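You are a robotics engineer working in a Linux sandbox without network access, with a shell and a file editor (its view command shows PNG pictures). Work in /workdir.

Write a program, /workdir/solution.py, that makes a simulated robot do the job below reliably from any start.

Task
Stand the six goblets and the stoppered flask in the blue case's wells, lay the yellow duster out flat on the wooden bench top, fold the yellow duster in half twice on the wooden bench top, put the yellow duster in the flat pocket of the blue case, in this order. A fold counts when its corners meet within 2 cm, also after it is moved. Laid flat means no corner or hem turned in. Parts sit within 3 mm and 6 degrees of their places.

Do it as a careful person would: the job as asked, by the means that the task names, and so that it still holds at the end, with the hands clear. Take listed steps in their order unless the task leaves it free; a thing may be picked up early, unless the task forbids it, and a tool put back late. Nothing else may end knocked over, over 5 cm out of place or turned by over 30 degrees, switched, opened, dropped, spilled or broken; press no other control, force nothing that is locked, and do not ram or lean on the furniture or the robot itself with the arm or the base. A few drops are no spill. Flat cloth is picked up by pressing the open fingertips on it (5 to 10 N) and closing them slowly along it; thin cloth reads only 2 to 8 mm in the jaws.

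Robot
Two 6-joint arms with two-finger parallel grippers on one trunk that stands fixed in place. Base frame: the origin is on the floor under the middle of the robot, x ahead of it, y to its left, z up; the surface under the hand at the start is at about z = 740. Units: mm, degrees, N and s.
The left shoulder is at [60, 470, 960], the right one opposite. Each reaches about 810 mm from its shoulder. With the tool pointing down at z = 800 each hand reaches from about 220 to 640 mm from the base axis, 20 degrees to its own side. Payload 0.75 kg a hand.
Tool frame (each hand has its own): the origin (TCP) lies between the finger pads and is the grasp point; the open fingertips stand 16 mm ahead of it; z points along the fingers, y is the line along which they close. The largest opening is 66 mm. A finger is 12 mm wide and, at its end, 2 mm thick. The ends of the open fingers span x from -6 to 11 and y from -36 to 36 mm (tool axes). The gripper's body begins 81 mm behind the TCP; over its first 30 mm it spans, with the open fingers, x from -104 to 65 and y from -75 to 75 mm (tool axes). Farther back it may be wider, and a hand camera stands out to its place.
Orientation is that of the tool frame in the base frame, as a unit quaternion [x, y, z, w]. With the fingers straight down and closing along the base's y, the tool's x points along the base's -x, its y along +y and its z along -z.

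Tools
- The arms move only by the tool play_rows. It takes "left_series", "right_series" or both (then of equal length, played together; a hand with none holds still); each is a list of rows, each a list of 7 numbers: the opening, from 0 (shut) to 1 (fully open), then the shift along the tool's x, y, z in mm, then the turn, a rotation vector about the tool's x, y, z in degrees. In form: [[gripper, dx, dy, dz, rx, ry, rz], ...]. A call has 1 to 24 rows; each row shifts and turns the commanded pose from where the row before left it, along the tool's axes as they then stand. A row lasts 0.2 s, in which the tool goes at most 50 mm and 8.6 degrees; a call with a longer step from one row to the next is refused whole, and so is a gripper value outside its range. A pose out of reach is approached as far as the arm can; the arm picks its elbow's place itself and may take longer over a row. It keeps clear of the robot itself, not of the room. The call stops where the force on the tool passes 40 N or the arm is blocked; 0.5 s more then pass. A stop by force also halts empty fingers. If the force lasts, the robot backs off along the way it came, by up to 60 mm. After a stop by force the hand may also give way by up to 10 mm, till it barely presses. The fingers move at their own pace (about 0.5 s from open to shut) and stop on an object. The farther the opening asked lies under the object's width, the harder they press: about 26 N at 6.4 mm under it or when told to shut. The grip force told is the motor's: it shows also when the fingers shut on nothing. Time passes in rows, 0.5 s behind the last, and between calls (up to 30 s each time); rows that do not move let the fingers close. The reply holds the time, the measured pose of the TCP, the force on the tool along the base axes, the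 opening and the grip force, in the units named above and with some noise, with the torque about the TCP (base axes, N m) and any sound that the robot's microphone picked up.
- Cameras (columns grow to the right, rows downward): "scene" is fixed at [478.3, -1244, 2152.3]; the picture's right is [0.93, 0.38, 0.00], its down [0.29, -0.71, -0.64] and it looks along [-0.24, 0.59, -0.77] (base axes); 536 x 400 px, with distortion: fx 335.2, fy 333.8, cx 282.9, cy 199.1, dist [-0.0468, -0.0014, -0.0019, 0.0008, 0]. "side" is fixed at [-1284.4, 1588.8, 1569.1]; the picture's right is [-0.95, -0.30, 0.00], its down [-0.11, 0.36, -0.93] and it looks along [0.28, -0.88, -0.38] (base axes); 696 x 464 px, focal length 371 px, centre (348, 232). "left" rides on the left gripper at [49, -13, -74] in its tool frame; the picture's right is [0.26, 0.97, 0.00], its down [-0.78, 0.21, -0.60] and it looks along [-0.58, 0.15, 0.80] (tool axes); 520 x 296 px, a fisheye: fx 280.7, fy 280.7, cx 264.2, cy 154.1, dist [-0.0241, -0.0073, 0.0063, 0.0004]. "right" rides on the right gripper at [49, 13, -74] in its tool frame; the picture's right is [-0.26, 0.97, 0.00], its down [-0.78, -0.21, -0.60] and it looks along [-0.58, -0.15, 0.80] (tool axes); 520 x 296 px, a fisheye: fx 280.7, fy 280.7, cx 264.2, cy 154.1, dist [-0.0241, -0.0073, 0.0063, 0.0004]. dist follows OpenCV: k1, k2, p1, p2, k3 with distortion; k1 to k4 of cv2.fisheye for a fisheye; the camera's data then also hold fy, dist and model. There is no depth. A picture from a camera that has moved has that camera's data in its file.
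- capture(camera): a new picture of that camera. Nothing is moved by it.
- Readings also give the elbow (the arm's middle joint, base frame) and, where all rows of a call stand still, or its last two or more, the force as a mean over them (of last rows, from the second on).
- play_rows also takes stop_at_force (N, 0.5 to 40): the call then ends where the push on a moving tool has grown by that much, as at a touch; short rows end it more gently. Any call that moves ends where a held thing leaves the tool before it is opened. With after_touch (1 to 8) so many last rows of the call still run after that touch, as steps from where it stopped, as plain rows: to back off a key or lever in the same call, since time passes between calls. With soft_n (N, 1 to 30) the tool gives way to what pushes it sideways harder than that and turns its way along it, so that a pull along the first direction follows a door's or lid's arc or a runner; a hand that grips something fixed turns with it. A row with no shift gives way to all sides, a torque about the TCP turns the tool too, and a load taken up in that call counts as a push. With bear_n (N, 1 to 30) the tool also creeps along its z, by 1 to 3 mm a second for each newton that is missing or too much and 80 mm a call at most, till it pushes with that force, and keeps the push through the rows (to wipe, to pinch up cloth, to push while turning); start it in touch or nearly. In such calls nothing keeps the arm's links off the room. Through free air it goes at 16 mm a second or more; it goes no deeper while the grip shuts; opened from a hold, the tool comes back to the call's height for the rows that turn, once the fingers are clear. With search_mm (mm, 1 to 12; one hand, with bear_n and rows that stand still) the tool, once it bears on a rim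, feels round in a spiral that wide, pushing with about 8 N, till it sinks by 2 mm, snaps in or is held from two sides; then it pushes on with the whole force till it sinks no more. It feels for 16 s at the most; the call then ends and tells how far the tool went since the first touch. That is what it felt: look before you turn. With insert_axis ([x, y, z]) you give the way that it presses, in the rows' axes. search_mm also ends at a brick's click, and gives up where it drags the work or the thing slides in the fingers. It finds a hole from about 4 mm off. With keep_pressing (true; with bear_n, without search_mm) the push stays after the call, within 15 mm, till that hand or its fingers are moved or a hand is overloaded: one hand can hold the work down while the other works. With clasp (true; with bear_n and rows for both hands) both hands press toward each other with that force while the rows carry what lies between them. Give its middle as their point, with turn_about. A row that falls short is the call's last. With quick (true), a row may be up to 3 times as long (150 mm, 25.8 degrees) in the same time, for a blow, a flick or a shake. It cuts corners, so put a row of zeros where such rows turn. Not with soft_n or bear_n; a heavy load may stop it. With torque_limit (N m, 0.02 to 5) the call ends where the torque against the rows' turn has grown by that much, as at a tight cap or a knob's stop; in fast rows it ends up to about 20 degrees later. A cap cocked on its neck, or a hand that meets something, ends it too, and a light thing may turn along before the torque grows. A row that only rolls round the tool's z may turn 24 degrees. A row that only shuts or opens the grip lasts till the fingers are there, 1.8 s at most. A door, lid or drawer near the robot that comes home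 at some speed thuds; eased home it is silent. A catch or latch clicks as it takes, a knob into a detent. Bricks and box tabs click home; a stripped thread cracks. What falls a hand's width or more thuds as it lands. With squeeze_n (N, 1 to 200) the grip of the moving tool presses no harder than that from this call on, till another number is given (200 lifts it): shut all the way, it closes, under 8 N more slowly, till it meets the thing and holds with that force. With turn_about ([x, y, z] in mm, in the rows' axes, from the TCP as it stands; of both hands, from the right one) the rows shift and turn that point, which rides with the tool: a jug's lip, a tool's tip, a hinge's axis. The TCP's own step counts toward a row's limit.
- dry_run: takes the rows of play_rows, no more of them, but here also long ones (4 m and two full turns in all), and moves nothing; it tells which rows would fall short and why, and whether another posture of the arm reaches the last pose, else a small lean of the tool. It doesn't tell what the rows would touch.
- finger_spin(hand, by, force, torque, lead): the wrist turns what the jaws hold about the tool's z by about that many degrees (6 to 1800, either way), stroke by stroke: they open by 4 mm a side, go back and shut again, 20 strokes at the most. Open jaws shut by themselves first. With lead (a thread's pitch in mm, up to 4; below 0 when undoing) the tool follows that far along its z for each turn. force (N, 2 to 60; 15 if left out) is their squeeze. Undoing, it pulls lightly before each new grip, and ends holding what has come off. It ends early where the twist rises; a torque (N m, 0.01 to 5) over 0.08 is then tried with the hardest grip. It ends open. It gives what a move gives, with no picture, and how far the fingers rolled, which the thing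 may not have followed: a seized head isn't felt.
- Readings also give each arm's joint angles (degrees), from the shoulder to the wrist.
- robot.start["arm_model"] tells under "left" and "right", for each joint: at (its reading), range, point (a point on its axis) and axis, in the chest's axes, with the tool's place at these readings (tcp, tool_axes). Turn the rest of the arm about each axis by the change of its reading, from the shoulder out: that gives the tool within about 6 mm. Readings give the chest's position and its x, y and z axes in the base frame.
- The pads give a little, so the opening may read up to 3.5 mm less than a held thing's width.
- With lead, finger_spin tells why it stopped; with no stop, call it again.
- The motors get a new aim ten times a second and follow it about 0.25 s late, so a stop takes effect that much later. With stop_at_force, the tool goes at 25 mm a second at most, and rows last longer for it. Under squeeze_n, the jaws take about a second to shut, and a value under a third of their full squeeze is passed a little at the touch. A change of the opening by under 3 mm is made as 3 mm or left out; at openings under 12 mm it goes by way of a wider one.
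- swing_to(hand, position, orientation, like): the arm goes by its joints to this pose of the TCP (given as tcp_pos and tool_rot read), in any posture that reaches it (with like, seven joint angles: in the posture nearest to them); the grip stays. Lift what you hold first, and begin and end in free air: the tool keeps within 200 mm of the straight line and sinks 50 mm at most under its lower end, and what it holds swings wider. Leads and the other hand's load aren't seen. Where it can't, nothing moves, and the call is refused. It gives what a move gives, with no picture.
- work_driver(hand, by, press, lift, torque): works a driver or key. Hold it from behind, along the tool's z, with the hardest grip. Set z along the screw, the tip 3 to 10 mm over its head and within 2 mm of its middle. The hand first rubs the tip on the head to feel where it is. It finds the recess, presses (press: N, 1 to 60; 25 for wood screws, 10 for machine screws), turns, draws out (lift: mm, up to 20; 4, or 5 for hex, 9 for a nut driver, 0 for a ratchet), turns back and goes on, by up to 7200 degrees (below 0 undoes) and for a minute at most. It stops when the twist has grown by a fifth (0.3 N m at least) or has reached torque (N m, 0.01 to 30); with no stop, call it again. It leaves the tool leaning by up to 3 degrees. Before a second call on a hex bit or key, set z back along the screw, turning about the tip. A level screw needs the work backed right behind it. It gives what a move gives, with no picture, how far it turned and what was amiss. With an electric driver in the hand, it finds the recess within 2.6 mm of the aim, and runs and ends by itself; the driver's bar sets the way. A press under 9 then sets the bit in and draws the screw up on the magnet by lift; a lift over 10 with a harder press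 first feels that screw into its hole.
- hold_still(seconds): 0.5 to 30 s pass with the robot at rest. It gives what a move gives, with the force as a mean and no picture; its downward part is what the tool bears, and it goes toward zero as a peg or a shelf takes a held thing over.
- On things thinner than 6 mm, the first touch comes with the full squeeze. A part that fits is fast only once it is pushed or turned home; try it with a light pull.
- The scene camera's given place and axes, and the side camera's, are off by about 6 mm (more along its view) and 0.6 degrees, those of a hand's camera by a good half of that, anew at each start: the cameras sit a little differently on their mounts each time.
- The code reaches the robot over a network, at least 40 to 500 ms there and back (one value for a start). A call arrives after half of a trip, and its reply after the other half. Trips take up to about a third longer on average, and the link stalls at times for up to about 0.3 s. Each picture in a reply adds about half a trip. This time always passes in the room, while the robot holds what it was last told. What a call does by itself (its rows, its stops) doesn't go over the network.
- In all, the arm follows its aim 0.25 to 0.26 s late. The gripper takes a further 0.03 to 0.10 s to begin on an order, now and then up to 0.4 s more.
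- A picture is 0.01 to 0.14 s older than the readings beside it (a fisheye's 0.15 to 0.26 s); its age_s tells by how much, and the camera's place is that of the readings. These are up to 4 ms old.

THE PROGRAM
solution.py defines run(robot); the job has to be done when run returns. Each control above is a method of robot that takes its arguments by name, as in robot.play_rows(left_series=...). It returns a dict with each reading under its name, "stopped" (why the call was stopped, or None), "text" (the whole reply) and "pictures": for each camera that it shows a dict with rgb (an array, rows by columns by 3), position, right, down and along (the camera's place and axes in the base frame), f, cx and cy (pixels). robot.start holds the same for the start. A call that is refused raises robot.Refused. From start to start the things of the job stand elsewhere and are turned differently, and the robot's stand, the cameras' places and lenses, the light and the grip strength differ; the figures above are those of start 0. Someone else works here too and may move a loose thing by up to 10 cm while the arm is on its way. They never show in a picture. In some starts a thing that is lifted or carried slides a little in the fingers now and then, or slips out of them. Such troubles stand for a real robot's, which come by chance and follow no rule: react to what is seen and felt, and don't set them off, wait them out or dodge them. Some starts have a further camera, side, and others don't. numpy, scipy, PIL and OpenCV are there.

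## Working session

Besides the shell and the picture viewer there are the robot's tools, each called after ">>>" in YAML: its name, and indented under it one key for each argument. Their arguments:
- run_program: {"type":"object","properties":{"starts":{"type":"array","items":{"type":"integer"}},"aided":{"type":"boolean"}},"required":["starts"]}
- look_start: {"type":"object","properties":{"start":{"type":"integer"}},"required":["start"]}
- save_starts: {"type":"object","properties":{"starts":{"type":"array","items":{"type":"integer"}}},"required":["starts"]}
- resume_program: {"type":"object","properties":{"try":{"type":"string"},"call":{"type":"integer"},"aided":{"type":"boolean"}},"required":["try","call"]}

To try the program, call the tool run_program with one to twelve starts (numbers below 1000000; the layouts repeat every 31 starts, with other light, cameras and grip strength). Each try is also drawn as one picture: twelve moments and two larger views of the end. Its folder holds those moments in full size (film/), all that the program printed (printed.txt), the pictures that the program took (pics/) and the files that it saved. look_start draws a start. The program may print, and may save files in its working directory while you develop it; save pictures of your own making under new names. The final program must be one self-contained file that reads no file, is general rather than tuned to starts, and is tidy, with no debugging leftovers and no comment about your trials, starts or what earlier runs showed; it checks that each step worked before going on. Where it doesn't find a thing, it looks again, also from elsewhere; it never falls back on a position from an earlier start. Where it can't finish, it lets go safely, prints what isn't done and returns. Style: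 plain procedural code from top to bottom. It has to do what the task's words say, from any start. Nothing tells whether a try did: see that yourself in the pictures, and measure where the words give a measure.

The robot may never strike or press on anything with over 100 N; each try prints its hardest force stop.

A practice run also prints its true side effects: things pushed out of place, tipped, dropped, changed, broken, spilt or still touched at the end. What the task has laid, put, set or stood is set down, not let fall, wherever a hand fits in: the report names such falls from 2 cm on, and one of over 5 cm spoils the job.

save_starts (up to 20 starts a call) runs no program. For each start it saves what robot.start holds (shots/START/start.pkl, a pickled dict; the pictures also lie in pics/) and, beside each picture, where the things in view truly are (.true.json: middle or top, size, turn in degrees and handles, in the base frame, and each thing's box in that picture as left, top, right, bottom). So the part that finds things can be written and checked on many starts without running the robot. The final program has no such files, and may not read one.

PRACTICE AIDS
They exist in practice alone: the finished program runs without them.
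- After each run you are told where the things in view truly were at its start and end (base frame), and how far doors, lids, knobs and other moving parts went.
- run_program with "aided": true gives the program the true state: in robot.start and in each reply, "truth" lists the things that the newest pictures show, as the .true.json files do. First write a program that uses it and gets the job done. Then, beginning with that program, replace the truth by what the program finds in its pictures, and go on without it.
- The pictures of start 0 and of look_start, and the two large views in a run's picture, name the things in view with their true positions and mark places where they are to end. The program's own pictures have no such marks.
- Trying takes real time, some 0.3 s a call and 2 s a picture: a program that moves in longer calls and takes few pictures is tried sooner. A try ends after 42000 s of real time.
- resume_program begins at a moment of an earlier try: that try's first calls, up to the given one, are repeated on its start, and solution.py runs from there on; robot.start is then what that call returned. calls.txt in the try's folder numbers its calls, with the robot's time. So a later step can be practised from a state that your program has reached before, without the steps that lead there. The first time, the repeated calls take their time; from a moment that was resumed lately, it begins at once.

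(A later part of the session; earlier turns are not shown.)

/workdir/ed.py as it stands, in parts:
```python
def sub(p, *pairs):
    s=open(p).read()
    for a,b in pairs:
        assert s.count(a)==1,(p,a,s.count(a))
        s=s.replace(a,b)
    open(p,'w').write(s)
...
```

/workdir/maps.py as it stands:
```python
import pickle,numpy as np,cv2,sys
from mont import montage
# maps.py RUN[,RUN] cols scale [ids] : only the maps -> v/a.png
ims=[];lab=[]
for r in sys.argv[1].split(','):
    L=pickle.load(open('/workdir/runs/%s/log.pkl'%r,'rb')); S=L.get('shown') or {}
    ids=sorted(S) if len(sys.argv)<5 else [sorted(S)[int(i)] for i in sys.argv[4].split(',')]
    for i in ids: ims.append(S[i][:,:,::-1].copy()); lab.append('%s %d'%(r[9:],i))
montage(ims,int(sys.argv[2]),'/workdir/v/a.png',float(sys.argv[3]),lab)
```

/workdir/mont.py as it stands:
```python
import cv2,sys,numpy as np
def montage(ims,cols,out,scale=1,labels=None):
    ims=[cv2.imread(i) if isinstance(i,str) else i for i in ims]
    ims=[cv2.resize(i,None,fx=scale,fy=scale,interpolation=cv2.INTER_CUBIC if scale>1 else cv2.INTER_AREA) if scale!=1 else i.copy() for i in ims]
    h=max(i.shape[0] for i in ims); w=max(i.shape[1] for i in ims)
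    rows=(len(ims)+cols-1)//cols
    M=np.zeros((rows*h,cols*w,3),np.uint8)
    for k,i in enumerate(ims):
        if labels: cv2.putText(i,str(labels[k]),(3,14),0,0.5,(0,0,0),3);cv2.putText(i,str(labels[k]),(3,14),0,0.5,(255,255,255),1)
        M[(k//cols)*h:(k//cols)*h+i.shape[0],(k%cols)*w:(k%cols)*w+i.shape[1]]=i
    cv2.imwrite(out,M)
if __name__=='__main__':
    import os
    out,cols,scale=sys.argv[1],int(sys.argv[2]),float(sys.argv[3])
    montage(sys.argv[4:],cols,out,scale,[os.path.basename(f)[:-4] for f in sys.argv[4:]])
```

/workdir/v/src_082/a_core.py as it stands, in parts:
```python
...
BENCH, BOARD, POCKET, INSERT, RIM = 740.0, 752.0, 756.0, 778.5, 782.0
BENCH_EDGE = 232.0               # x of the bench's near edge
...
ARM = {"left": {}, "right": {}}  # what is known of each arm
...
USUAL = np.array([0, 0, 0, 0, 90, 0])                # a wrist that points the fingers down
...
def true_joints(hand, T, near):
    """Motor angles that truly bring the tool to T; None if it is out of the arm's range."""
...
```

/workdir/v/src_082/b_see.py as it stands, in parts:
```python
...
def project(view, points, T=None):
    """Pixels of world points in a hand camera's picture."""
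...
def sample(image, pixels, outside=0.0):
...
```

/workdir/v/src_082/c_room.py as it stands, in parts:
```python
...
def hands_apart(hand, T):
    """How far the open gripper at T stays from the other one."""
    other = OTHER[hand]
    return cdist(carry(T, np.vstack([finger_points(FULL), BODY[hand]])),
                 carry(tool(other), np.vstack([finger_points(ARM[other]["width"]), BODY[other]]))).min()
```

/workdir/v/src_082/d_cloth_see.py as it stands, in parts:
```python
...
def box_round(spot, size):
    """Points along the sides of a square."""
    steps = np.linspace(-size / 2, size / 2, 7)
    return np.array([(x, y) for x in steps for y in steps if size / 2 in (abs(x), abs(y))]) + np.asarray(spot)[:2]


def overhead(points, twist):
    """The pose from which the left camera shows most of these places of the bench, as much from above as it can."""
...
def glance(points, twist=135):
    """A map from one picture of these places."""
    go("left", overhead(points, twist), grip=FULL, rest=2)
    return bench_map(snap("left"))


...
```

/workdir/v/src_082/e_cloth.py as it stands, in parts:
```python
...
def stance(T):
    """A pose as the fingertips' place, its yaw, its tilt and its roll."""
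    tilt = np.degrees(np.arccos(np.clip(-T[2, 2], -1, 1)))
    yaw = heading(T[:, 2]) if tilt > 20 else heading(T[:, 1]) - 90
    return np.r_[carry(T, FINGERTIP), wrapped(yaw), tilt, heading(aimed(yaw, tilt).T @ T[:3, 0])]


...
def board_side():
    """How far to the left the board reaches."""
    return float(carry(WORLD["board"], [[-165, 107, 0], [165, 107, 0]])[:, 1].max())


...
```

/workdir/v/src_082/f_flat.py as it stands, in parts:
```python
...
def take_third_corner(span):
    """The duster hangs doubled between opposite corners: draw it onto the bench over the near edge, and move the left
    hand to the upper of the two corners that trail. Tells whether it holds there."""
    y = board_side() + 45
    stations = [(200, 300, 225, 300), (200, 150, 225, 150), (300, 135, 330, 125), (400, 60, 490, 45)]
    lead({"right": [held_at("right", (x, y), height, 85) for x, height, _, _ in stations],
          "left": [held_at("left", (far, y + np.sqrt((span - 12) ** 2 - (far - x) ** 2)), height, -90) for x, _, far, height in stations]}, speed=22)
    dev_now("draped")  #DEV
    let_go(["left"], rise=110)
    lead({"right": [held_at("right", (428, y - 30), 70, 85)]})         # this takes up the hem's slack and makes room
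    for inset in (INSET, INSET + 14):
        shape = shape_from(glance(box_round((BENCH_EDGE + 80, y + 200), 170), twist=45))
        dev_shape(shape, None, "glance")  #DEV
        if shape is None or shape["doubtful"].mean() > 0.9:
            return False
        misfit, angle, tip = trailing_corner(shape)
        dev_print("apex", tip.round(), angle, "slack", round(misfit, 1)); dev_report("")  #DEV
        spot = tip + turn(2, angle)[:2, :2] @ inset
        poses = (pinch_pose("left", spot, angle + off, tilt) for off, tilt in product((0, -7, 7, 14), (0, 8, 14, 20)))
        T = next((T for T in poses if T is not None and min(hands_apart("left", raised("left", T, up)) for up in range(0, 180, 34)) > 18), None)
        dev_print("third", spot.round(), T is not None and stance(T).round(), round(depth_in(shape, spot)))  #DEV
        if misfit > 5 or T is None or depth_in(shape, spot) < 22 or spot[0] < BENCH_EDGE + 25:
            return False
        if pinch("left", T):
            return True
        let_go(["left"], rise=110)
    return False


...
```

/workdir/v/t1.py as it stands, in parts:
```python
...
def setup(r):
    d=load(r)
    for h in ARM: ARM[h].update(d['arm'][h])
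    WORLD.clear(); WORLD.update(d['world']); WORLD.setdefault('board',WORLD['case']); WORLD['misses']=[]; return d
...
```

```bash
cd /workdir; awk '/SET DONE/{f=1} f' runs/082_start29/log.txt | grep -E "SPREAD|MISHAP|third|apex|hung|flat\?|stretch" | cut -c1-160 | head -70
```

```text
[222 364s] flat? 19313 sides [179. 119. 186. 146.] dents [16.3 34.6 14.5 51.9] hollow 44.3 doubt 0
[222 364s] SPREAD
[272 465s] stretch [ 5.  27.8 -2.1] span 271 [(1.6, array([ 8. , -5.8,  7.2])), (1.6, array([3. , 4. , 6.1]))]
[273 469s] stretch [ 0.6  9.2 -0.6] span 280 [(1.6, array([10.5, -7.6,  8.7])), (1.6, array([1.9, 2.5, 4.2]))]
[283 488s] apex [253. 150.] -45 slack 1.2
[283 488s] third [321. 127.] [321. 127. 744. -45.   8.  -0.] -3
[307 537s] stretch [ 4.3 27.2 -2.7] span 271 [(1.6, array([ 7.6, -5.8,  6.6])), (1.6, array([1.3, 1.2, 5.1]))]
[308 541s] stretch [ 0.8  9.2 -0.5] span 280 [(1.6, array([10.5, -7.6,  8.8])), (1.6, array([0.1, 0.1, 3.2]))]
[318 560s] apex [252. 147.] -42 slack 0.9
[318 560s] third [321. 128.] [321. 128. 744. -42.   8.   0.] -3
[387 694s] stretch [ 4.6 23.  -3.3] span 259 [(1.6, array([ 7.5, -6.2,  6.7])), (1.6, array([-2.9, -4.4, -0.4]))]
[397 712s] apex [251. 138.] -42 slack 1.5
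[397 712s] third [320. 119.] [320. 119. 744. -42.   8.   0.] -9
[422 762s] stretch [ 4.8 27.7 -3.5] span 266 [(1.6, array([ 7.8, -6. ,  6.7])), (1.6, array([0.4, 0.2, 4.1]))]
[423 766s] stretch [ 0.7  8.9 -0.1] span 275 [(1.6, array([10.5, -8. ,  8.6])), (1.6, array([-0.6, -0.5,  2.8]))]
[433 785s] apex [269. 168.] -51 slack 1.0
[433 785s] third [334. 138.] [334. 138. 744. -51.   8.   0.] 11
[480 869s] stretch [ 4.4 18.1 -3.3] span 243 [(1.6, array([ 7.2, -6.5,  5.9])), (1.6, array([ -9.4, -12.8,  -8.8]))]
[490 887s] apex [253. 137.] -42 slack 0.7
[490 887s] third [322. 118.] [322. 118. 744. -42.  14.   0.] -12
[490 887s] MISHAP no two neighbouring corners were found
[503 912s] flat? 20462 sides [126. 150. 153. 186.] dents [21.  11.8  6.7 31.5] hollow 18.8 doubt 0
[503 912s] SPREAD
[553 1009s] stretch [ 5.1 26.3 -2.6] span 273 [(1.6, array([ 6.8, -5. ,  6.3])), (1.6, array([1.2, 1. , 5.2]))]
[554 1013s] stretch [0.9 8.3 0.6] span 281 [(1.6, array([10.7, -7.7,  8.9])), (1.6, array([0. , 0.2, 3.3]))]
[564 1032s] apex [253. 166.] -48 slack 1.6
[564 1032s] third [320. 140.] [320. 140. 744. -48.   8.   0.] 10
[588 1080s] stretch [ 4.7 22.8 -2.1] span 267 [(1.6, array([ 7.2, -5.3,  5.6])), (1.6, array([ -7.2, -10.3,  -6.6]))]
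[598 1099s] apex [345. 147.] -33 slack 14.7
[598 1099s] third [416. 139.] [416. 139. 744. -33.  14.   0.] 24
[678 1249s] stretch [ 4.9 29.6 -2.7] span 268 [(1.6, array([ 7.4, -5.7,  7.1])), (1.6, array([-1.4, -2.2,  1.5]))]
[679 1253s] stretch [ 0.7 10.  -0.1] span 278 [(1.6, array([10.6, -7.8,  8.7])), (1.6, array([-1.6, -2.2,  0.6]))]
[689 1272s] apex [284. 137.] -33 slack 1.2
[689 1272s] third [355. 129.] [355. 129. 744. -33.  20.  -0.] 7
[713 1321s] stretch [ 4.7 29.1 -2.5] span 264 [(1.6, array([ 7.4, -5.5,  5.9])), (1.4, array([-6.9, -9.3, -5.6]))]
[714 1325s] stretch [ 0.8 13.3  0.2] span 277 [(1.6, array([10.7, -7.6,  8.9])), (1.4, array([-5.6, -7.4, -4.3]))]
[724 1344s] apex [282. 137.] -33 slack 1.3
[724 1344s] third [353. 129.] [353. 129. 744. -33.  14.   0.] 6
[748 1393s] stretch [ 5.5 31.  -3.5] span 260 [(1.6, array([ 8. , -6.1,  7. ])), (1.4, array([-6.8, -9.8, -5.3]))]
[749 1397s] stretch [ 2.1 30.3  0. ] span 290 [(1.6, array([10.8, -7.1,  9. ])), (1.4, array([-5.6, -8.1, -4.1]))]
[750 1401s] stretch [ 0.9 10.3 -0.8] span 300 [(1.6, array([ 9.7, -6.4,  7.4])), (1.4, array([-4.6, -6.2, -3.1]))]
[760 1419s] apex [271. 135.] -30 slack 1.4
[760 1419s] third [343. 131.] [343. 131. 744. -30.  14.   0.] 6
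[760 1419s] MISHAP no two neighbouring corners were found
[773 1444s] flat? 19442 sides [195. 151. 163. 116.] dents [ 9.9 19.1 46.  34.2] hollow 42.1 doubt 0
[773 1444s] SPREAD
[823 1554s] stretch [ 5.3 30.1 -2.8] span 251 [(1.6, array([ 7.4, -5.6,  6. ])), (1.6, array([1. , 0.8, 4.7]))]
[824 1558s] stretch [ 1.5 19.7 -0.1] span 271 [(1.6, array([10.8, -8. ,  9.2])), (1.6, array([2.8, 3.5, 5.8]))]
[834 1577s] apex [295. 139.] -36 slack 0.9
[834 1577s] third [365. 128.] [365. 128. 744. -36.  20.  -0.] 8
[859 1627s] stretch [ 4.2 24.4 -3.1] span 253 [(1.8, array([ 7.2, -5.8,  6.7])), (1.6, array([0.5, 0.1, 4. ]))]
[869 1646s] apex [301. 142.] -45 slack 0.9
[869 1646s] third [368. 119.] False 3
[938 1781s] stretch [ 5.  30.4 -2.4] span 259 [(0.8, array([ 7.4, -5.6,  6.8])), (1.6, array([1.1, 1.3, 5. ]))]
[939 1785s] stretch [ 1.7 23.7 -0.8] span 282 [(0.8, array([10.8, -7.5,  8.9])), (1.6, array([ 0.1, -0.1,  3.2]))]
[949 1804s] apex [237. 140.] -39 slack 0.7
[949 1804s] third [307. 125.] [307. 125. 744. -39.   8.   0.] -8
[974 1854s] stretch [ 5.1 29.9 -2.3] span 260 [(1.6, array([ 7.8, -6. ,  7.3])), (1.6, array([ -9.1, -13.2,  -8.4]))]
[975 1858s] stretch [ 1.1  8.5 -0.1] span 268 [(1.6, array([10.8, -8.2,  9.3])), (1.6, array([ -7.3, -10.2,  -6.3]))]
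[985 1877s] apex [260. 168.] -48 slack 1.2
[985 1877s] third [326. 142.] [326. 142. 744. -48.   8.   0.] 15
[1009 1931s] stretch [ 5.4 30.8 -3. ] span 270 [(1.8, array([ 7.6, -5.6,  6.4])), (1.6, array([-6.2, -9.3, -5.3]))]
[1010 1934s] stretch [ 2.  22.  -0.5] span 291 [(1.8, array([10.4, -6.9,  8.4])), (1.6, array([-4.1, -6. , -3.2]))]
[1020 1953s] apex [273. 175.] -51 slack 0.8
[1020 1953s] third [338. 145.] [338. 145. 744. -51.   8.   0.] 19
[1020 1953s] MISHAP no two neighbouring corners were found
[1033 1977s] flat? 15205 sides [111. 177. 126. 148.] dents [ 3.7 18.2  0.2 37.2] hollow 29.9 doubt 0
[1033 1977s] SPREAD
[1084 2082s] stretch [ 5.4 29.9 -2.4] span 285 [(1.6, array([ 7.1, -4.8,  5.4])), (1.6, array([-4. , -5.7, -2.4]))]
[1085 2086s] stretch [ 0.9 13.3 -0.1] span 297 [(1.6, array([10.1, -6.8,  7.9])), (1.6, array([-3.3, -4.3, -1.9]))]
```

```bash
cd /workdir; python3 maps.py 082_start29,082_start6 4 0.75 1,2,3,4; cd v; python3 - <<'E'
from t1 import *
ims=[]
for r,ids in (("082_start6",(117,138)),("082_start29",None)):
    d=setup(r)
    if ids is None: ids=[v['id'] for v in d['views'] if v.get('tag')=='glance'][:2]
    for i in ids: ims.append(d['views'][i]['rgb'][:,:,::-1].copy())
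montage(ims,2,'/workdir/v/b.png',1.0,None)
E
```

```text
(no output)
```

View /workdir/v/a.png

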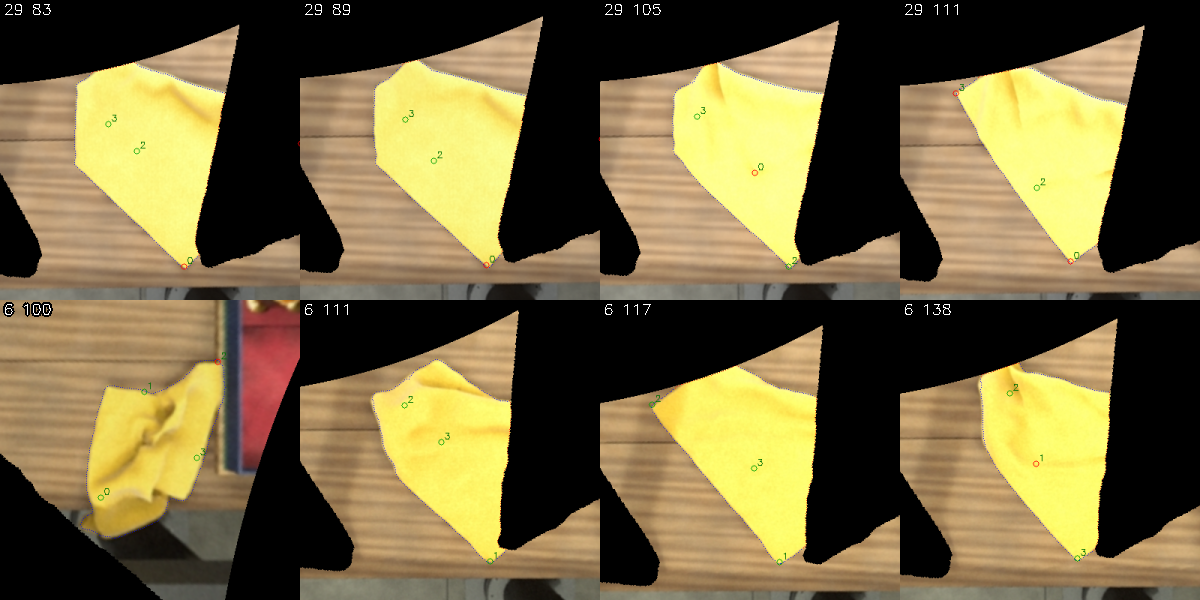

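```bash
cd /workdir; sed -n 1,433p src/a_core.py | grep -n "^def \|^[A-Z_]* = " | cut -c1-150; grep -n "def hands_apart" -A22 src/*.py | cut -d- -f3- | cut -c1-170
```

```text
11:BENCH_EDGE = 232.0               # x of the bench's near edge
12:SIDE = {"left": 1, "right": -1}
13:OTHER = {"left": "right", "right": "left"}
14:FULL = 66.0                      # largest opening
15:TIP = 16.0                       # fingertips ahead of the TCP
16:UP = np.array([0.0, 0.0, 1.0])
18:ARM = {"left": {}, "right": {}}  # what is known of each arm
19:WORLD = {}                       # the robot, the case's pose, the things found
28:def turn(axis, angle):
37:def spin(vector):
41:def spin_of(R):
45:def pose(position, R=None):
53:def inverse(T):
57:def carry(T, points):
61:def shifted(T, shift):
65:def nudged(T, x):
70:def gap(A, B):
75:def unit(v):
80:def length(v):
84:def heading(v):
88:def toward(angle):
92:def wrapped(angle):
96:def aimed(yaw, tilt=0.0):
103:LINKS = np.array([[0, 0, 0], [60, 0, 299.85], [0, 0, 300], [0, 0, 0], [0, 0, 0], [0, 0, 199.8]])
104:JOINT_AXES = (2, 1, 1, 2, 1, 2)
105:JOINT_LOW = np.array([-170, -95, 32, -165, -98, -168])
106:JOINT_HIGH = np.array([170, 68, 172, 165, 121, 168])
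107:USUAL = np.array([0, 0, 0, 0, 90, 0])                # a wrist that points the fingers down
108:STIFFNESS = np.array([50, 270, 250, 80, 45, 12])     # of the joints, N m per radian
110:ERROR_SPREAD = np.array([7, 7, 4, .5, .5, .5, 1.2, 1, 1, 2.5, 2.5, 2.5, .06, .15, .5, .5,
114:def shoulder(hand):
118:def bearing(hand, point):
122:def chain(hand, q):
134:def joints_for(hand, T, near):
154:def gravity_load(hand, q):
166:def joint_errors(hand, q, errors):
170:def base_error(hand, errors):
175:def true_tool(hand, q):
180:def true_joints(hand, T, near):
190:def reachable(hand, T):
196:def first_reachable(hand, poses):
200:def raised(hand, T, height):
210:def mount(hand):
215:def tool(hand):
219:def camera_model(hand, q):
235:def fit_errors(hand):
252:def read_pose(reply, hand):
256:def take_readings(reply):
267:def wake_up(robot):
281:def lag_scale(hand, q):
286:def rows_between(A, B, grip):
295:def still_rows(hand, n):
299:def line(A, B, speed=30.0, n=None):
306:def joint_path(hand, poses, q=None):
318:def commands_for(hand, path):
336:def play(series, **options):
357:def follow(paths, rest=0, grips=None, **options):
380:def trace(hand, poses, **options):
387:def move(hand, T, speed=30.0, grip=None, **options):
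394:def anchor(hand):
411:def joint_line(hand, goal, q=None):
417:def go(hand, T, grip=None, **options):
431:def set_grip(hand, width, **options):
src/c_room.py:74:def hands_apart(hand, T):
    """How far the open gripper at T stays from the other one."""
    other = OTHER[hand]
    return cdist(carry(T, np.vstack([finger_points(FULL), BODY[hand]])),
                 carry(tool(other), np.vstack([finger_points(ARM[other]["width"]), BODY[other]]))).min()
```

```bash
cd /workdir; for s in 1 2 5 8 9 12 21; do echo "== $s"; awk '/SET DONE/{f=1} f' runs/082_start$s/log.txt | grep -E "SPREAD|MISHAP|third|apex|hung" | cut -c1-110; done
```

```text
== 1
[207 326s] SPREAD
[271 449s] apex [256. 214.] -45 slack 0.6
[271 449s] third [324. 191.] [324. 191. 744. -45.   8.  -0.] 32
[284 475s] hung open 0.13 top 1089.0 corners [[336.0, 75.0, 1070.0], [310.0, 94.0, 855.0], [376.0, 336.0, 840.
== 2
[205 346s] SPREAD
[267 469s] apex [272. 273.] -48 slack 1.4
[267 469s] third [338. 247.] [338. 247. 744. -48.   8.   0.] 31
[280 496s] hung open 0.13 top 1105.0 corners [[337.0, 124.0, 1083.0], [313.0, 135.0, 863.0], [359.0, 376.0, 83
[343 626s] MISHAP its halves came out unequal
[414 761s] MISHAP the corners do not meet after the first fold
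[421 773s] SPREAD
[482 901s] apex [266. 255.] -48 slack 1.4
[482 901s] third [333. 229.] [333. 229. 744. -48.   8.   0.] 30
[495 929s] hung open 0.14 top 1103.0 corners [[331.0, 114.0, 1077.0], [307.0, 127.0, 877.0], [350.0, 368.0, 83
[556 1049s] MISHAP its halves came out unequal
== 5
[206 355s] SPREAD
[267 485s] apex [257. 246.] -48 slack 1.0
[267 485s] third [323. 220.] [323. 220. 744. -48.   8.   0.] 31
[280 513s] hung open 0.16 top 1104.0 corners [[335.0, 110.0, 1086.0], [310.0, 361.0, 1068.0], [336.0, 361.0, 8
== 8
[217 406s] SPREAD
[288 554s] apex [239. 144.] -30 slack 1.2
[288 554s] third [310. 140.] [310. 140. 744. -30.  14.   0.] 26
[301 584s] hung open 0.14 top 1087.0 corners [[323.0, 322.0, 838.0], [352.0, 83.0, 866.0], [340.0, 75.0, 1085.
== 9
[221 410s] SPREAD
[284 545s] apex [250. 267.] -45 slack 1.1
[284 545s] third [318. 244.] [318. 244. 744. -45.   0.  -0.] 31
[297 574s] hung open 0.12 top 1096.0 corners [[332.0, 130.0, 1068.0], [317.0, 138.0, 863.0], [346.0, 388.0, 83
== 12
[223 342s] SPREAD
[287 467s] apex [258. 208.] -48 slack 1.0
[287 467s] third [324. 182.] [324. 182. 744. -48.   8.   0.] 29
[300 493s] hung open 0.15 top 1097.0 corners [[324.0, 67.0, 1066.0], [311.0, 91.0, 878.0], [359.0, 333.0, 852.
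== 21
[246 437s] SPREAD
[310 558s] apex [353. 267.] -54 slack 4.3
[310 558s] third [417. 234.] [417. 234. 744. -54.  14.  -0.] 11
[346 628s] apex [356. 276.] -57 slack 4.7
[346 628s] third [418. 240.] [418. 240. 744. -57.  14.  -0.] 11
[427 790s] apex [294. 224.] -45 slack 4.3
[427 790s] third [362. 201.] False 31
[462 860s] apex [290. 231.] -42 slack 1.1
[462 860s] third [359. 212.] False 31
[498 930s] apex [330. 308.] -69 slack 1.5
[498 930s] third [383. 259.] [383. 259. 744. -69.   8.  -0.] 31
[511 957s] hung open 0.11 top 1099.0 corners [[333.0, 116.0, 1075.0], [303.0, 362.0, 1071.0], [338.0, 385.0, 8
[610 1162s] MISHAP its halves came out unequal
```

```bash
cd /workdir/v; cat > gl.py <<'E'
from t1 import *
for r in sys.argv[1].split(','):
    d=setup(r)
    v=[v for v in d['views'] if v.get('tag')=='glance'][0]
    ARM['right']['q']=true_joints('right',v['tools']['right'],USUAL); ARM['right']['width']=1.5
    y=board_side()+45
    print(r,'y',round(y),'used',stance(v['tools']['left']).round())
    for off,size,tw in ((200,170,45),(170,190,45),(150,190,45),(150,190,90),(150,190,135),(160,230,135)):
        t0=time.time()
        try: T=overhead(box_round((BENCH_EDGE+85,y+off),size),tw)
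        except Trouble: print('none'); continue
        arm=ARM['left']; free=(~arm['fingers']).astype(np.float32)
        pts=np.array([(x,yy,BENCH) for x in (250,290,330,370) for yy in y+np.arange(40,261,20)])
        ok=(sample(free,project(arm['lens'],pts,T@arm['mount']))>0.99).reshape(4,-1)
        print('  ',off,size,tw,stance(T).round(),'first y shown',[int(40+20*np.argmax(o)) for o in ok],'last',[int(260-20*np.argmax(o[::-1])) for o in ok],round(hands_apart('left',T)))
E
python3 gl.py 082_start6,082_start29,082_start1,082_start21
```

```text
082_start6 y 84 used [ 309.  247.  978. -171.   34. -180.]
   200 170 45 [ 314.  247.  977. -171.   34. -180.] first y shown [40, 40, 120, 100] last [260, 260, 260, 260] 115
   170 190 45 [ 313.  208. 1036. -175.   34. -180.] first y shown [40, 60, 60, 60] last [260, 260, 260, 260] 114
   150 190 45 [ 311.  189. 1036. -178.   34.  180.] first y shown [40, 40, 40, 40] last [260, 260, 260, 260] 99
   150 190 90 [ 311.  189. 1036. -178.   34.  180.] first y shown [40, 40, 40, 40] last [260, 260, 260, 260] 99
   150 190 135 [ 311.  189. 1036. -178.   34.  180.] first y shown [40, 40, 40, 40] last [260, 260, 260, 260] 99
   160 230 135 [ 371.  240. 1096.  -86.   34. -180.] first y shown [40, 40, 40, 40] last [260, 260, 260, 260] 197
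082_start29 y 41 used [ 306.  205.  976. -177.   34.  180.]
   200 170 45 [ 310.  205.  977. -177.   34. -180.] first y shown [40, 100, 100, 80] last [260, 260, 260, 260] 111
   170 190 45 [ 325.  182. 1037.  180.   24. -180.] first y shown [40, 40, 60, 60] last [260, 260, 260, 260] 132
   150 190 45 [ 307.  156.  977.  178.   34. -180.] first y shown [40, 60, 40, 40] last [260, 240, 260, 260] 65
   150 190 90 [ 307.  156.  977.  178.   34. -180.] first y shown [40, 60, 40, 40] last [260, 240, 260, 260] 65
   150 190 135 [ 307.  156.  977.  178.   34. -180.] first y shown [40, 60, 40, 40] last [260, 240, 260, 260] 65
   160 230 135 [ 281.  193. 1097.   89.   24.  180.] first y shown [40, 40, 40, 40] last [260, 260, 260, 260] 179
082_start1 y 88 used [ 326.  261. 1038. -171.   24.  180.]
   200 170 45 [ 331.  261. 1037. -170.   24. -180.] first y shown [40, 40, 40, 80] last [260, 260, 260, 260] 160
   170 190 45 [ 329.  231. 1037. -175.   24. -180.] first y shown [40, 40, 40, 60] last [260, 260, 260, 260] 133
   150 190 45 [ 327.  210. 1037. -177.   24. -180.] first y shown [40, 40, 40, 40] last [260, 260, 260, 260] 115
   150 190 90 [ 327.  210. 1037. -177.   24. -180.] first y shown [40, 40, 40, 40] last [260, 260, 260, 260] 115
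   150 190 135 [ 327.  210. 1037. -177.   24. -180.] first y shown [40, 40, 40, 40] last [260, 260, 260, 260] 115
   160 230 135 [ 329.  214. 1097. -176.   24. -180.] first y shown [40, 40, 40, 40] last [260, 260, 260, 260] 156
082_start21 y 134 used [ 269.  304.  979.  152.   44. -179.]
   200 170 45 [ 273.  304.  979.  152.   44. -180.] first y shown [80, 40, 40, 40] last [260, 260, 260, 260] 66
   170 190 45 [ 236.  300.  971.  147.   34. -180.] first y shown [40, 40, 40, 40] last [260, 260, 260, 260] 78
   150 190 45 [ 331.  258. 1038. -171.   24. -180.] first y shown [40, 40, 40, 40] last [260, 260, 260, 260] 119
   150 190 90 [ 331.  258. 1038. -171.   24. -180.] first y shown [40, 40, 40, 40] last [260, 260, 260, 260] 119
   150 190 135 [ 331.  258. 1038. -171.   24. -180.] first y shown [40, 40, 40, 40] last [260, 260, 260, 260] 119
   160 230 135 [ 361.  237. 1097. -124.   44. -180.] first y shown [40, 40, 40, 40] last [260, 260, 260, 260] 138
```

```bash
cd /workdir; awk '/SET DONE/{f=1} f' runs/082_start21/log.txt | grep -vE "cone|MARK|stretch" | cut -c1-210 | sed -n 1,62p; python3 maps.py 082_start21 5 0.6 1,2,3,4,5
```

```text
[243 430s] SET DONE
[246 437s] map view 84 n 5 area 21736.0 open 0.29
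[246 437s] flat? 21736 sides [195. 114. 246. 153.] dents [69.4 10.2 19.6 24.7] hollow 45.6 doubt 0
[246 437s] SPREAD
[250 446s] pinch left [463. 403. 744.] yaw -10 tilt 0 down [ 1.7  0.2 -0.4  0.  -0.4 -0.3] [-1.6 -0.1  9.7]
[251 448s] stopped: stopped in row 5 (left hand): the held thing left the tool; the commanded pose is now the measured one
[252 449s] stopped: stopped in row 3 (left hand): the held thing left the tool; the commanded pose is now the measured one
[255 454s]  width 2.5
[269 476s] lowest right [ 373.   77. 1252.] views 4 hang 115 angle 139 ('c0', 'err', array([6., 3., 5.]), 'others', array([-5., 14., 34., 88.]))
[269 476s] clamp right [ 383.   73. 1278.   99.  150.    4.] cost -43.9 of -43.9 opening 66.0
[274 488s] clamped 1.7 span 92 corners in tool [[26.0, 3.0, -7.0], [-45.0, 17.0, -3.0]]
[292 517s] lowest left [ 420.  -11. 1095.] views 4 hang 325 angle 118 ('c2', 'err', array([ 4., -5.,  1.]), 'others', array([ -1., 106., 124., 305.]))
[292 517s] clamp left [ 386.   26. 1174.  -94.  160. -107.] cost -22.8 of -26.2 opening 52
[297 531s] clamped 1.7 span 245 corners in tool [[12.0, -13.0, 33.0], [-40.0, 44.0, -55.0]]
[305 550s] draped open 0.21 top 832.0 corners [[393.0, 110.0, 808.0], [364.0, 317.0, 752.0], [526.0, 316.0, 767.0], [387.0, 320.0, 746.0]] sides [217, 163, 141, 219, 249, 24] {}
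[310 558s] glance view 95 n 1 area 6456.0 open 0.24
[310 558s] apex [353. 267.] -54 slack 4.3
[310 558s]  open 0.24 top 838.0 corners [[420.0, 79.0, 815.0], [368.0, 280.0, 757.0], [537.0, 329.0, 741.0], [390.0, 288.0, 746.0]] sides [216, 177, 153, 222, 286, 26] {}
[310 558s] third [417. 234.] [417. 234. 744. -54.  14.  -0.] 11
[327 584s] lowest left [ 393.    7. 1096.] views 3 hang 324 angle 89 ('c2', 'err', array([-1.,  1.,  5.]), 'others', array([ -5., 102., 123., 304.]))
[327 584s] clamp left [ 376.   28. 1167.  -79.  150. -114.] cost -19.2 of -24.7 opening 52
[332 597s] clamped 1.7 span 249 corners in tool [[-22.0, -1.0, 51.0], [-33.0, 51.0, -43.0]]
[341 620s] draped open 0.2 top 831.0 corners [[395.0, 115.0, 811.0], [370.0, 324.0, 744.0], [536.0, 346.0, 793.0], [410.0, 307.0, 742.0]] sides [221, 175, 142, 205, 272, 44] {}
[346 628s] glance view 101 n 1 area 6221.0 open 0.26
[346 628s] apex [356. 276.] -57 slack 4.7
[346 628s]  open 0.26 top 836.0 corners [[422.0, 85.0, 815.0], [372.0, 283.0, 743.0], [530.0, 393.0, 741.0], [410.0, 273.0, 742.0]] sides [217, 193, 170, 202, 335, 39] {}
[346 628s] third [418. 240.] [418. 240. 744. -57.  14.  -0.] 11
[363 655s] lowest left [ 388.    9. 1094.] views 3 hang 326 angle 92 ('c2', 'err', array([-1.,  0.,  3.]), 'others', array([ -3., 107., 128., 309.]))
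[363 655s] clamp left [ 393.    7. 1122. -104.  150.   -3.] cost -62.8 of -62.8 opening 66.0
[368 667s] clamped 1.7 span 291 corners in tool [[21.0, -2.0, -16.0], [-35.0, 12.0, 76.0]]
[386 698s] lowest right [ 387.  121. 1113.] views 3 hang 323 angle 104 ('c0', 'err', array([1., 4., 3.]), 'others', array([ -3.,  98., 137., 315.]))
[386 698s] clamp right [ 394.  118. 1140.  100.  140.   -5.] cost -42.9 of -47.0 opening 66.0
[391 715s] clamped 1.7 span 297 corners in tool [[26.0, -3.0, -5.0], [-59.0, 9.0, 54.0]]
[409 745s] lowest left [ 400.   11. 1088.] views 3 hang 330 angle 93 ('c2', 'err', array([ 3., -2., -2.]), 'others', array([  2., 109., 138., 312.]))
[409 745s] clamp left [ 394.   40. 1181.  -92.  140. -116.] cost -22.7 of -27.2 opening 52
[414 759s] clamped 1.7 span 239 corners in tool [[21.0, -12.0, 51.0], [-34.0, 70.0, -44.0]]
[422 781s] draped open 0.36 top 829.0 corners [[390.0, 111.0, 812.0], [400.0, 364.0, 749.0], [520.0, 284.0, 752.0], [326.0, 245.0, 743.0]] sides [261, 144, 198, 164, 224, 140] {}
[427 790s] glance view 117 n 1 area 15413.0 open 0.39
[427 790s] apex [294. 224.] -45 slack 4.3
[427 790s]  open 0.39 top 839.0 corners [[419.0, 80.0, 821.0], [391.0, 322.0, 756.0], [533.0, 291.0, 741.0], [342.0, 217.0, 743.0]] sides [252, 146, 205, 176, 253, 117] {}
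[427 790s] third [362. 201.] False 31
[444 815s] lowest left [ 428.   42. 1098.] views 4 hang 320 angle 99 ('c2', 'err', array([-0.,  1.,  2.]), 'others', array([ -2.,  99., 128., 303.]))
[444 815s] clamp left [ 389.   63. 1181.  -76.  150. -105.] cost -26.4 of -28.8 opening 52
[449 829s] clamped 1.7 span 247 corners in tool [[-46.0, 63.0, -44.0], [6.0, 77.0, 105.0]]
[457 851s] draped open 0.38 top 828.0 corners [[388.0, 110.0, 812.0], [385.0, 364.0, 755.0], [510.0, 326.0, 745.0], [285.0, 282.0, 741.0]] sides [260, 131, 229, 213, 256, 130] {}
[462 860s] glance view 123 n 1 area 19546.0 open 0.43
[462 860s] apex [290. 231.] -42 slack 1.1
[462 860s]  open 0.43 top 836.0 corners [[419.0, 79.0, 820.0], [379.0, 320.0, 752.0], [511.0, 335.0, 741.0], [294.0, 233.0, 741.0]] sides [254, 133, 240, 214, 283, 122] {}
[462 860s] third [359. 212.] False 31
[479 886s] lowest left [ 439.   42. 1099.] views 5 hang 317 angle 68 ('c2', 'err', array([-0.,  1.,  2.]), 'others', array([ -2.,  97., 121., 301.]))
[479 886s] clamp left [ 391.   18. 1161.  -94.  160.  -87.] cost -19.7 of -21.0 opening 36
[484 899s] clamped 1.7 span 254 corners in tool [[-47.0, 6.0, -55.0], [-21.0, 5.0, 75.0]]
[493 922s] draped open 0.33 top 827.0 corners [[393.0, 110.0, 812.0], [344.0, 354.0, 747.0], [448.0, 358.0, 821.0], [345.0, 327.0, 741.0]] sides [257, 128, 134, 234, 254, 28] {}
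[498 930s] glance view 129 n 1 area 13522.0 open 0.35
[498 930s] apex [330. 308.] -69 slack 1.5
[498 930s]  open 0.35 top 836.0 corners [[422.0, 80.0, 821.0], [339.0, 308.0, 747.0], [437.0, 304.0, 762.0], [343.0, 282.0, 741.0]] sides [254, 99, 99, 232, 232, 27] {}
[498 930s] third [383. 259.] [383. 259. 744. -69.   8.  -0.] 31
[502 938s] pinch left [383. 259. 744.] yaw -69 tilt 8 down [ 0.4  0.5 -1.4 -0.1 -0.1  0.2] [-1.5  1.2 10.7]
[505 943s]  width 1.7
[511 957s] hung open 0.11 top 1099.0 corners [[333.0, 116.0, 1075.0], [303.0, 362.0, 1071.0], [338.0, 385.0, 841.0], [346.0, 127.0, 870.0]] sides [248, 234, 260, 206, 357, 312] {}
[522 980s] map view 131 n 2 area 70702.0 open 0.9
[522 980s] flat? 70702 sides [253. 273. 287. 261.] dents [ 4.6  2.6 12.3  9. ] hollow 11.5 doubt 0
```

View /workdir/v/a.png

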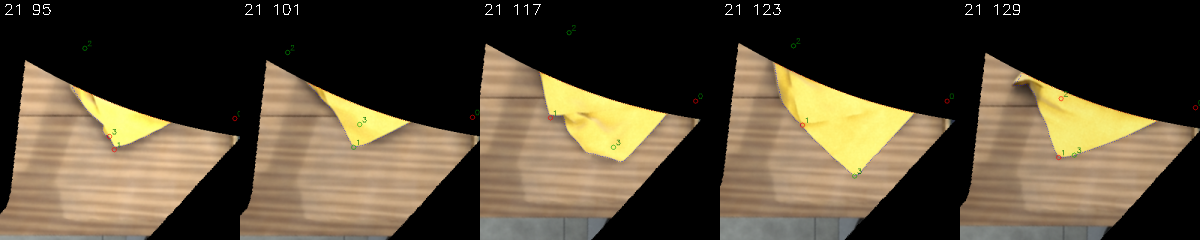

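```bash
cd /workdir; python3 - <<'E'
from ed import *
sub('src/f_flat.py',("glance(box_round((BENCH_EDGE + 80, y + 200), 170), twist=45)","glance(box_round((BENCH_EDGE + 95, y + 165), 210), twist=45)"))
E
cat src/c_room.py; ./ls.sh 082_start11 170 | sed -n 1,200p | grep -n "" | sed -n 20,75p
```

```text
# ---------------------------------------------------------------- keeping clear

FINGERTIP = np.array([4.0, 0.0, TIP])
PLATE = (-250, -610, 770), (178, 610, 845)       # what the arms stand on, with the room that they keep from it


def box_shell(low, high, step=9.0):
    axes = [np.linspace(a, b, int(np.ceil((b - a) / step)) + 1) for a, b in zip(low, high)]
    grid = np.stack(np.meshgrid(*axes, indexing="ij"), -1).reshape(-1, 3)
    return grid[np.any((grid == low) | (grid == high), axis=1)]


def gripper_body(hand):
    """Points on the rail, the camera, the bracket opposite it and the wrist, in the tool frame."""
    camera_y = -13 * SIDE[hand]
    return np.vstack([box_shell((-36, -76, -100), (26, 76, -76), 12),
                      box_shell((20, camera_y - 13, -98), (65, camera_y + 13, -73)),
                      box_shell((-110, -24, -140), (-36, 24, -92), 13),
                      box_shell((-38, -22, -225), (20, 22, -100), 22)])


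BODY = {hand: gripper_body(hand) for hand in SIDE}


def finger_points(width):
    """Points on both fingers at an opening, in the tool frame."""
    points = []
    for back in (0, 4, 8, 13, 19, 26, 34, 43, 53, 64, 76, 90):
        for x in np.linspace(max(-0.44 * back, -31), min(8 + 0.25 * back, 27), 3 if back < 15 else 5):
            for y in (0.06 * back, min(2 + 0.38 * back, 27)):
                points += [(x, s * (width / 2 + y), TIP - back) for s in (-1, 1)]
    return np.array(points)


def box_distance(points, low, high):
    out = np.maximum(np.subtract(low, points), np.subtract(points, high))
    return np.linalg.norm(np.maximum(out, 0), axis=-1) + np.minimum(out.max(-1), 0)


def rod_distance(points, a, b, radius):
    """Distance from a cylinder with the axis from a to b."""
    axis, offset = unit(np.subtract(b, a)), points - np.asarray(a)
    along = offset @ axis
    out = np.stack([np.linalg.norm(offset - along[:, None] * axis, axis=1) - radius,
                    np.maximum(-along, along - length(np.subtract(b, a)))], 1)
    return np.linalg.norm(np.maximum(out, 0), axis=1) + np.minimum(out.max(1), 0)


def case_distance(points):
    """Distance from the case's walls and insert, from the board and from the room behind it where the leaflet leans."""
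    p, b = (carry(inverse(WORLD[frame]), points) for frame in ("case", "board"))
    boxes = [((-155, -100, 700), (155, 100, POCKET)), ((30, -100, 700), (155, 100, INSERT)),
             ((-155, -100, 700), (-151, 100, RIM)), ((151, -100, 700), (155, 100, RIM)),
             ((-155, -100, 700), (155, -96, RIM)), ((-155, 96, 700), (155, 100, RIM))]
    board = box_distance(b, (-165, -293, 700), (165, 107, BOARD))
    leaflet = np.maximum(200 + 0.45 * (b[:, 2] - BENCH) - b[:, 0], np.abs(b[:, 1] + 93) - 225)
    return np.min([box_distance(p, low, high) for low, high in boxes] + [board, leaflet], axis=0)


def clearance(hand, T, width, rods=None):
    """How far the gripper at T stays from the case and from the things (rods) that stand about."""
    body = carry(T, BODY[hand])
    points = np.vstack([carry(T, finger_points(width)), body])
    low = points[points[:, 2] < 960]
    room = body[:, 2].min() - BENCH
    if len(low):
        room = min([room, case_distance(low).min(), box_distance(low, *PLATE).min()]
                   + [rod_distance(low, *rod).min() for rod in (WORLD.get("rods", []) if rods is None else rods)])
    return float(room)


def hands_apart(hand, T):
    """How far the open gripper at T stays from the other one."""
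    other = OTHER[hand]
    return cdist(carry(T, np.vstack([finger_points(FULL), BODY[hand]])),
                 carry(tool(other), np.vstack([finger_points(ARM[other]["width"]), BODY[other]]))).min()
20:[90 143s] plan 19.4 ['goblet', (([ 451., -284., 805.]), -24, 25), (([508., 5., 821.]), 60, 25)]
21:[93 148s] take goblet [ 1.5 -0. -0.6 -0. 0.4 -0. ] 0.89
22:[96 152s] shut 32.0 [ 0.1 -0.8 -0. -0.3 0. -0.2]
23:[98 156s] held [ 0.5 -0.2 -0.1 -0. 0.9 -0. ] 0.66
24:[99 160s] down [ 0.1 -0.4 -0.2] [-15.5 -14. 2.2] 32.0
25:  P (118,72)0.46/0.22/0.1,4 (60,72)0.44/0.24/2.7,8 (60,24)0.41/0.19/1.6,4
26:[110 177s] MARK set4 call 110
27:[110 177s] plan 1.4 ['goblet', (([ 381., -237., 805.]), 0, 15), (([564., -93., 821.]), 36, 15)]
28:[113 182s] take goblet [ 2. 1.3 1. 0.2 -0.6 0. ] 0.76
29:[116 186s] shut 32.0 [-0.3 1.2 1.3 0.2 -0.1 -0.1]
30:[118 189s] held [ 2.1 -1. -1.6 -1.1 -0.3 -0. ] 0.64
31:[119 193s] down [ 0.7 0.9 -1.7] [-19. -13.2 2. ] 32.0
32:  P (118,72)0.44/0.24/1.1,6 (60,72)0.45/0.19/2.9,8 (60,24)0.42/0.19/1.9,5 (118,-72)0.48/0.35/1.5,6
33:[130 209s] MARK set5 call 130
34:[130 209s] plan 1.2 ['goblet', (([ 313., -242., 805.]), 36, 10), (([504., -44., 821.]), 60, 10)]
35:[133 214s] take goblet [ 1.2 1.3 1.3 0.1 -0.4 0. ] 0.76
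36:[135 217s] shut 32.0 [ 0.7 -0.2 0.5 0.1 -0.3 1. ]
37:[137 221s] held [ 0.8 1.3 -0.5 1.8 1.6 0. ] 0.49
38:[138 225s] down [ 1.3 -0. -0.8] [-16.8 -17.9 5.8] 32.0
39:  P (118,72)0.40/0.23/0.5,3 (60,72)0.44/0.21/1.8,6 (60,24)0.38/0.19/1.9,5 (118,-72)0.43/0.25/1.5,3 (60,-24)0.43/0.28/3.6,7
40:[149 241s] MARK set6 call 149
41:[149 241s] plan 21.5 ['flask', (([ 540., -197., 859.]), 24, 30), (([560., -25., 875.]), 36, 30)]
42:[152 245s] take flask [ 0.4 0.5 0.8 0. -0.1 -0. ] 0.75
43:[154 248s] shut 21.2 [ 0.2 -0.9 -0.7 -0.1 0.2 0.2]
44:[156 252s] held [-1. 0.5 0.2 0.6 0.3 0. ] 0.6
45:[157 256s] down [ 0.2 -0.6 0.8] [-5.6 -5.5 5. ] 21.2
46:  P (118,72)0.45/0.23/0.4,3 (60,72)0.43/0.21/2.2,7 (60,24)0.45/0.23/0.4,4 (118,-72)0.42/0.33/2.1,4 (60,-24)0.45/0.34/1.2,1 (118,0)0.66/0.35/1.5,1 mouth0.28/0.19/0.9,2
47:[168 272s] MARK set7 call 168
48:[168 272s] plan 11.8 ['stopper', (([ 560., -305., 784.]), 60, 30), (([557., -28., 895.]), 36, 30)]
49:[171 277s] take stopper [ 2.1 1.2 0.2 -0. 0.1 0. ] 0.86
50:[174 281s] shut 20.4 [ 2.6 -1.1 0.3 -0.1 -0. -0.3]
51:[176 285s] held [0. 0. 0. 0. 0. 0.] 0.31
52:[176 285s] flask [ 0.8 1.1 0.8 -0. 0.1 -0. ] 0.89
53:[177 288s] down [-1.3 -0.7 3.7] [-11.1 -9.3 4.3] 20.4
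54:[178 289s] press [-0.5 -0.7 1.4 0. 0.1 -0.2] F [-7.5 -7.1 7.4] 20.4
55:[179 290s] press [-0.8 -0.7 -0.1 -0.3 0.2 -0. ] F [-4.3 -3.4 11.9] 20.4
56:[180 292s] press [-0.4 -0.5 -1.2 -0.3 0.2 -0.2] F [ 4.1 4.5 17.3] 20.4
57:[181 293s] press [-0.1 -0.3 -1.6 -0.1 -0. -0.1] F [ 9.8 9.1 23. ] 20.4
58:[182 294s] press [-0.7 -0.7 -1.6 -0.3 0.2 -0.2] F [ 6. 5.9 25.8] 20.4
59:  P (118,72)0.43/0.23/0.9,3 (60,72)0.43/0.20/1.5,6 (60,24)0.44/0.19/1.2,5 (118,-72)0.44/0.27/2.1,7 (60,-24)0.43/0.39/1.5,2 (118,0)0.50/0.34/1,0 mouth0.37/0.23/0.7,3
60:[194 310s] MARK set8 call 194
61:  P (118,72)0.47/0.22/1.3,2 (60,72)0.42/0.19/1.1,5 (60,24)0.43/0.31/0.3,4 (118,-72)0.47/0.27/0.5,2 (60,-24)0.46/0.39/1.1,4 (118,0)0.53/0.35/1,1 mouth0.35/0.22/0.5,2
62:[213 337s] MARK set9 call 213
63:  P (118,72)0.45/0.23/0.3,1 (60,72)0.44/0.18/2.3,7 (60,24)0.40/0.32/2.1,4 (118,-72)0.50/0.27/0.6,3 (60,-24)0.41/0.34/0.5,3 (118,0)0.51/0.35/0.6,1 mouth0.39/0.21/1.5,1
64:[232 366s] MARK set10 call 232
65:  P (118,72)0.47/0.22/0.9,2 (60,72)0.42/0.20/1.4,6 (60,24)0.43/0.36/1.9,4 (118,-72)0.47/0.27/0.3,3 (60,-24)0.48/0.40/1,4 (118,0)0.52/0.34/0.8,1 mouth0.34/0.17/1,2
66:[251 393s] MARK set11 call 251
67:[251 393s] STOPPED not all of the goblets, the flask and its stopper could be found and reached
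68:[256 398s] END open 0.27 top 785.0 corners [[512, 251, 741], [479, 311, 758], [641, 383, 741], [588, 236, 741]] sides [71, 178, 156, 77, 185, 133]
69:[256 398s] real time 575
```

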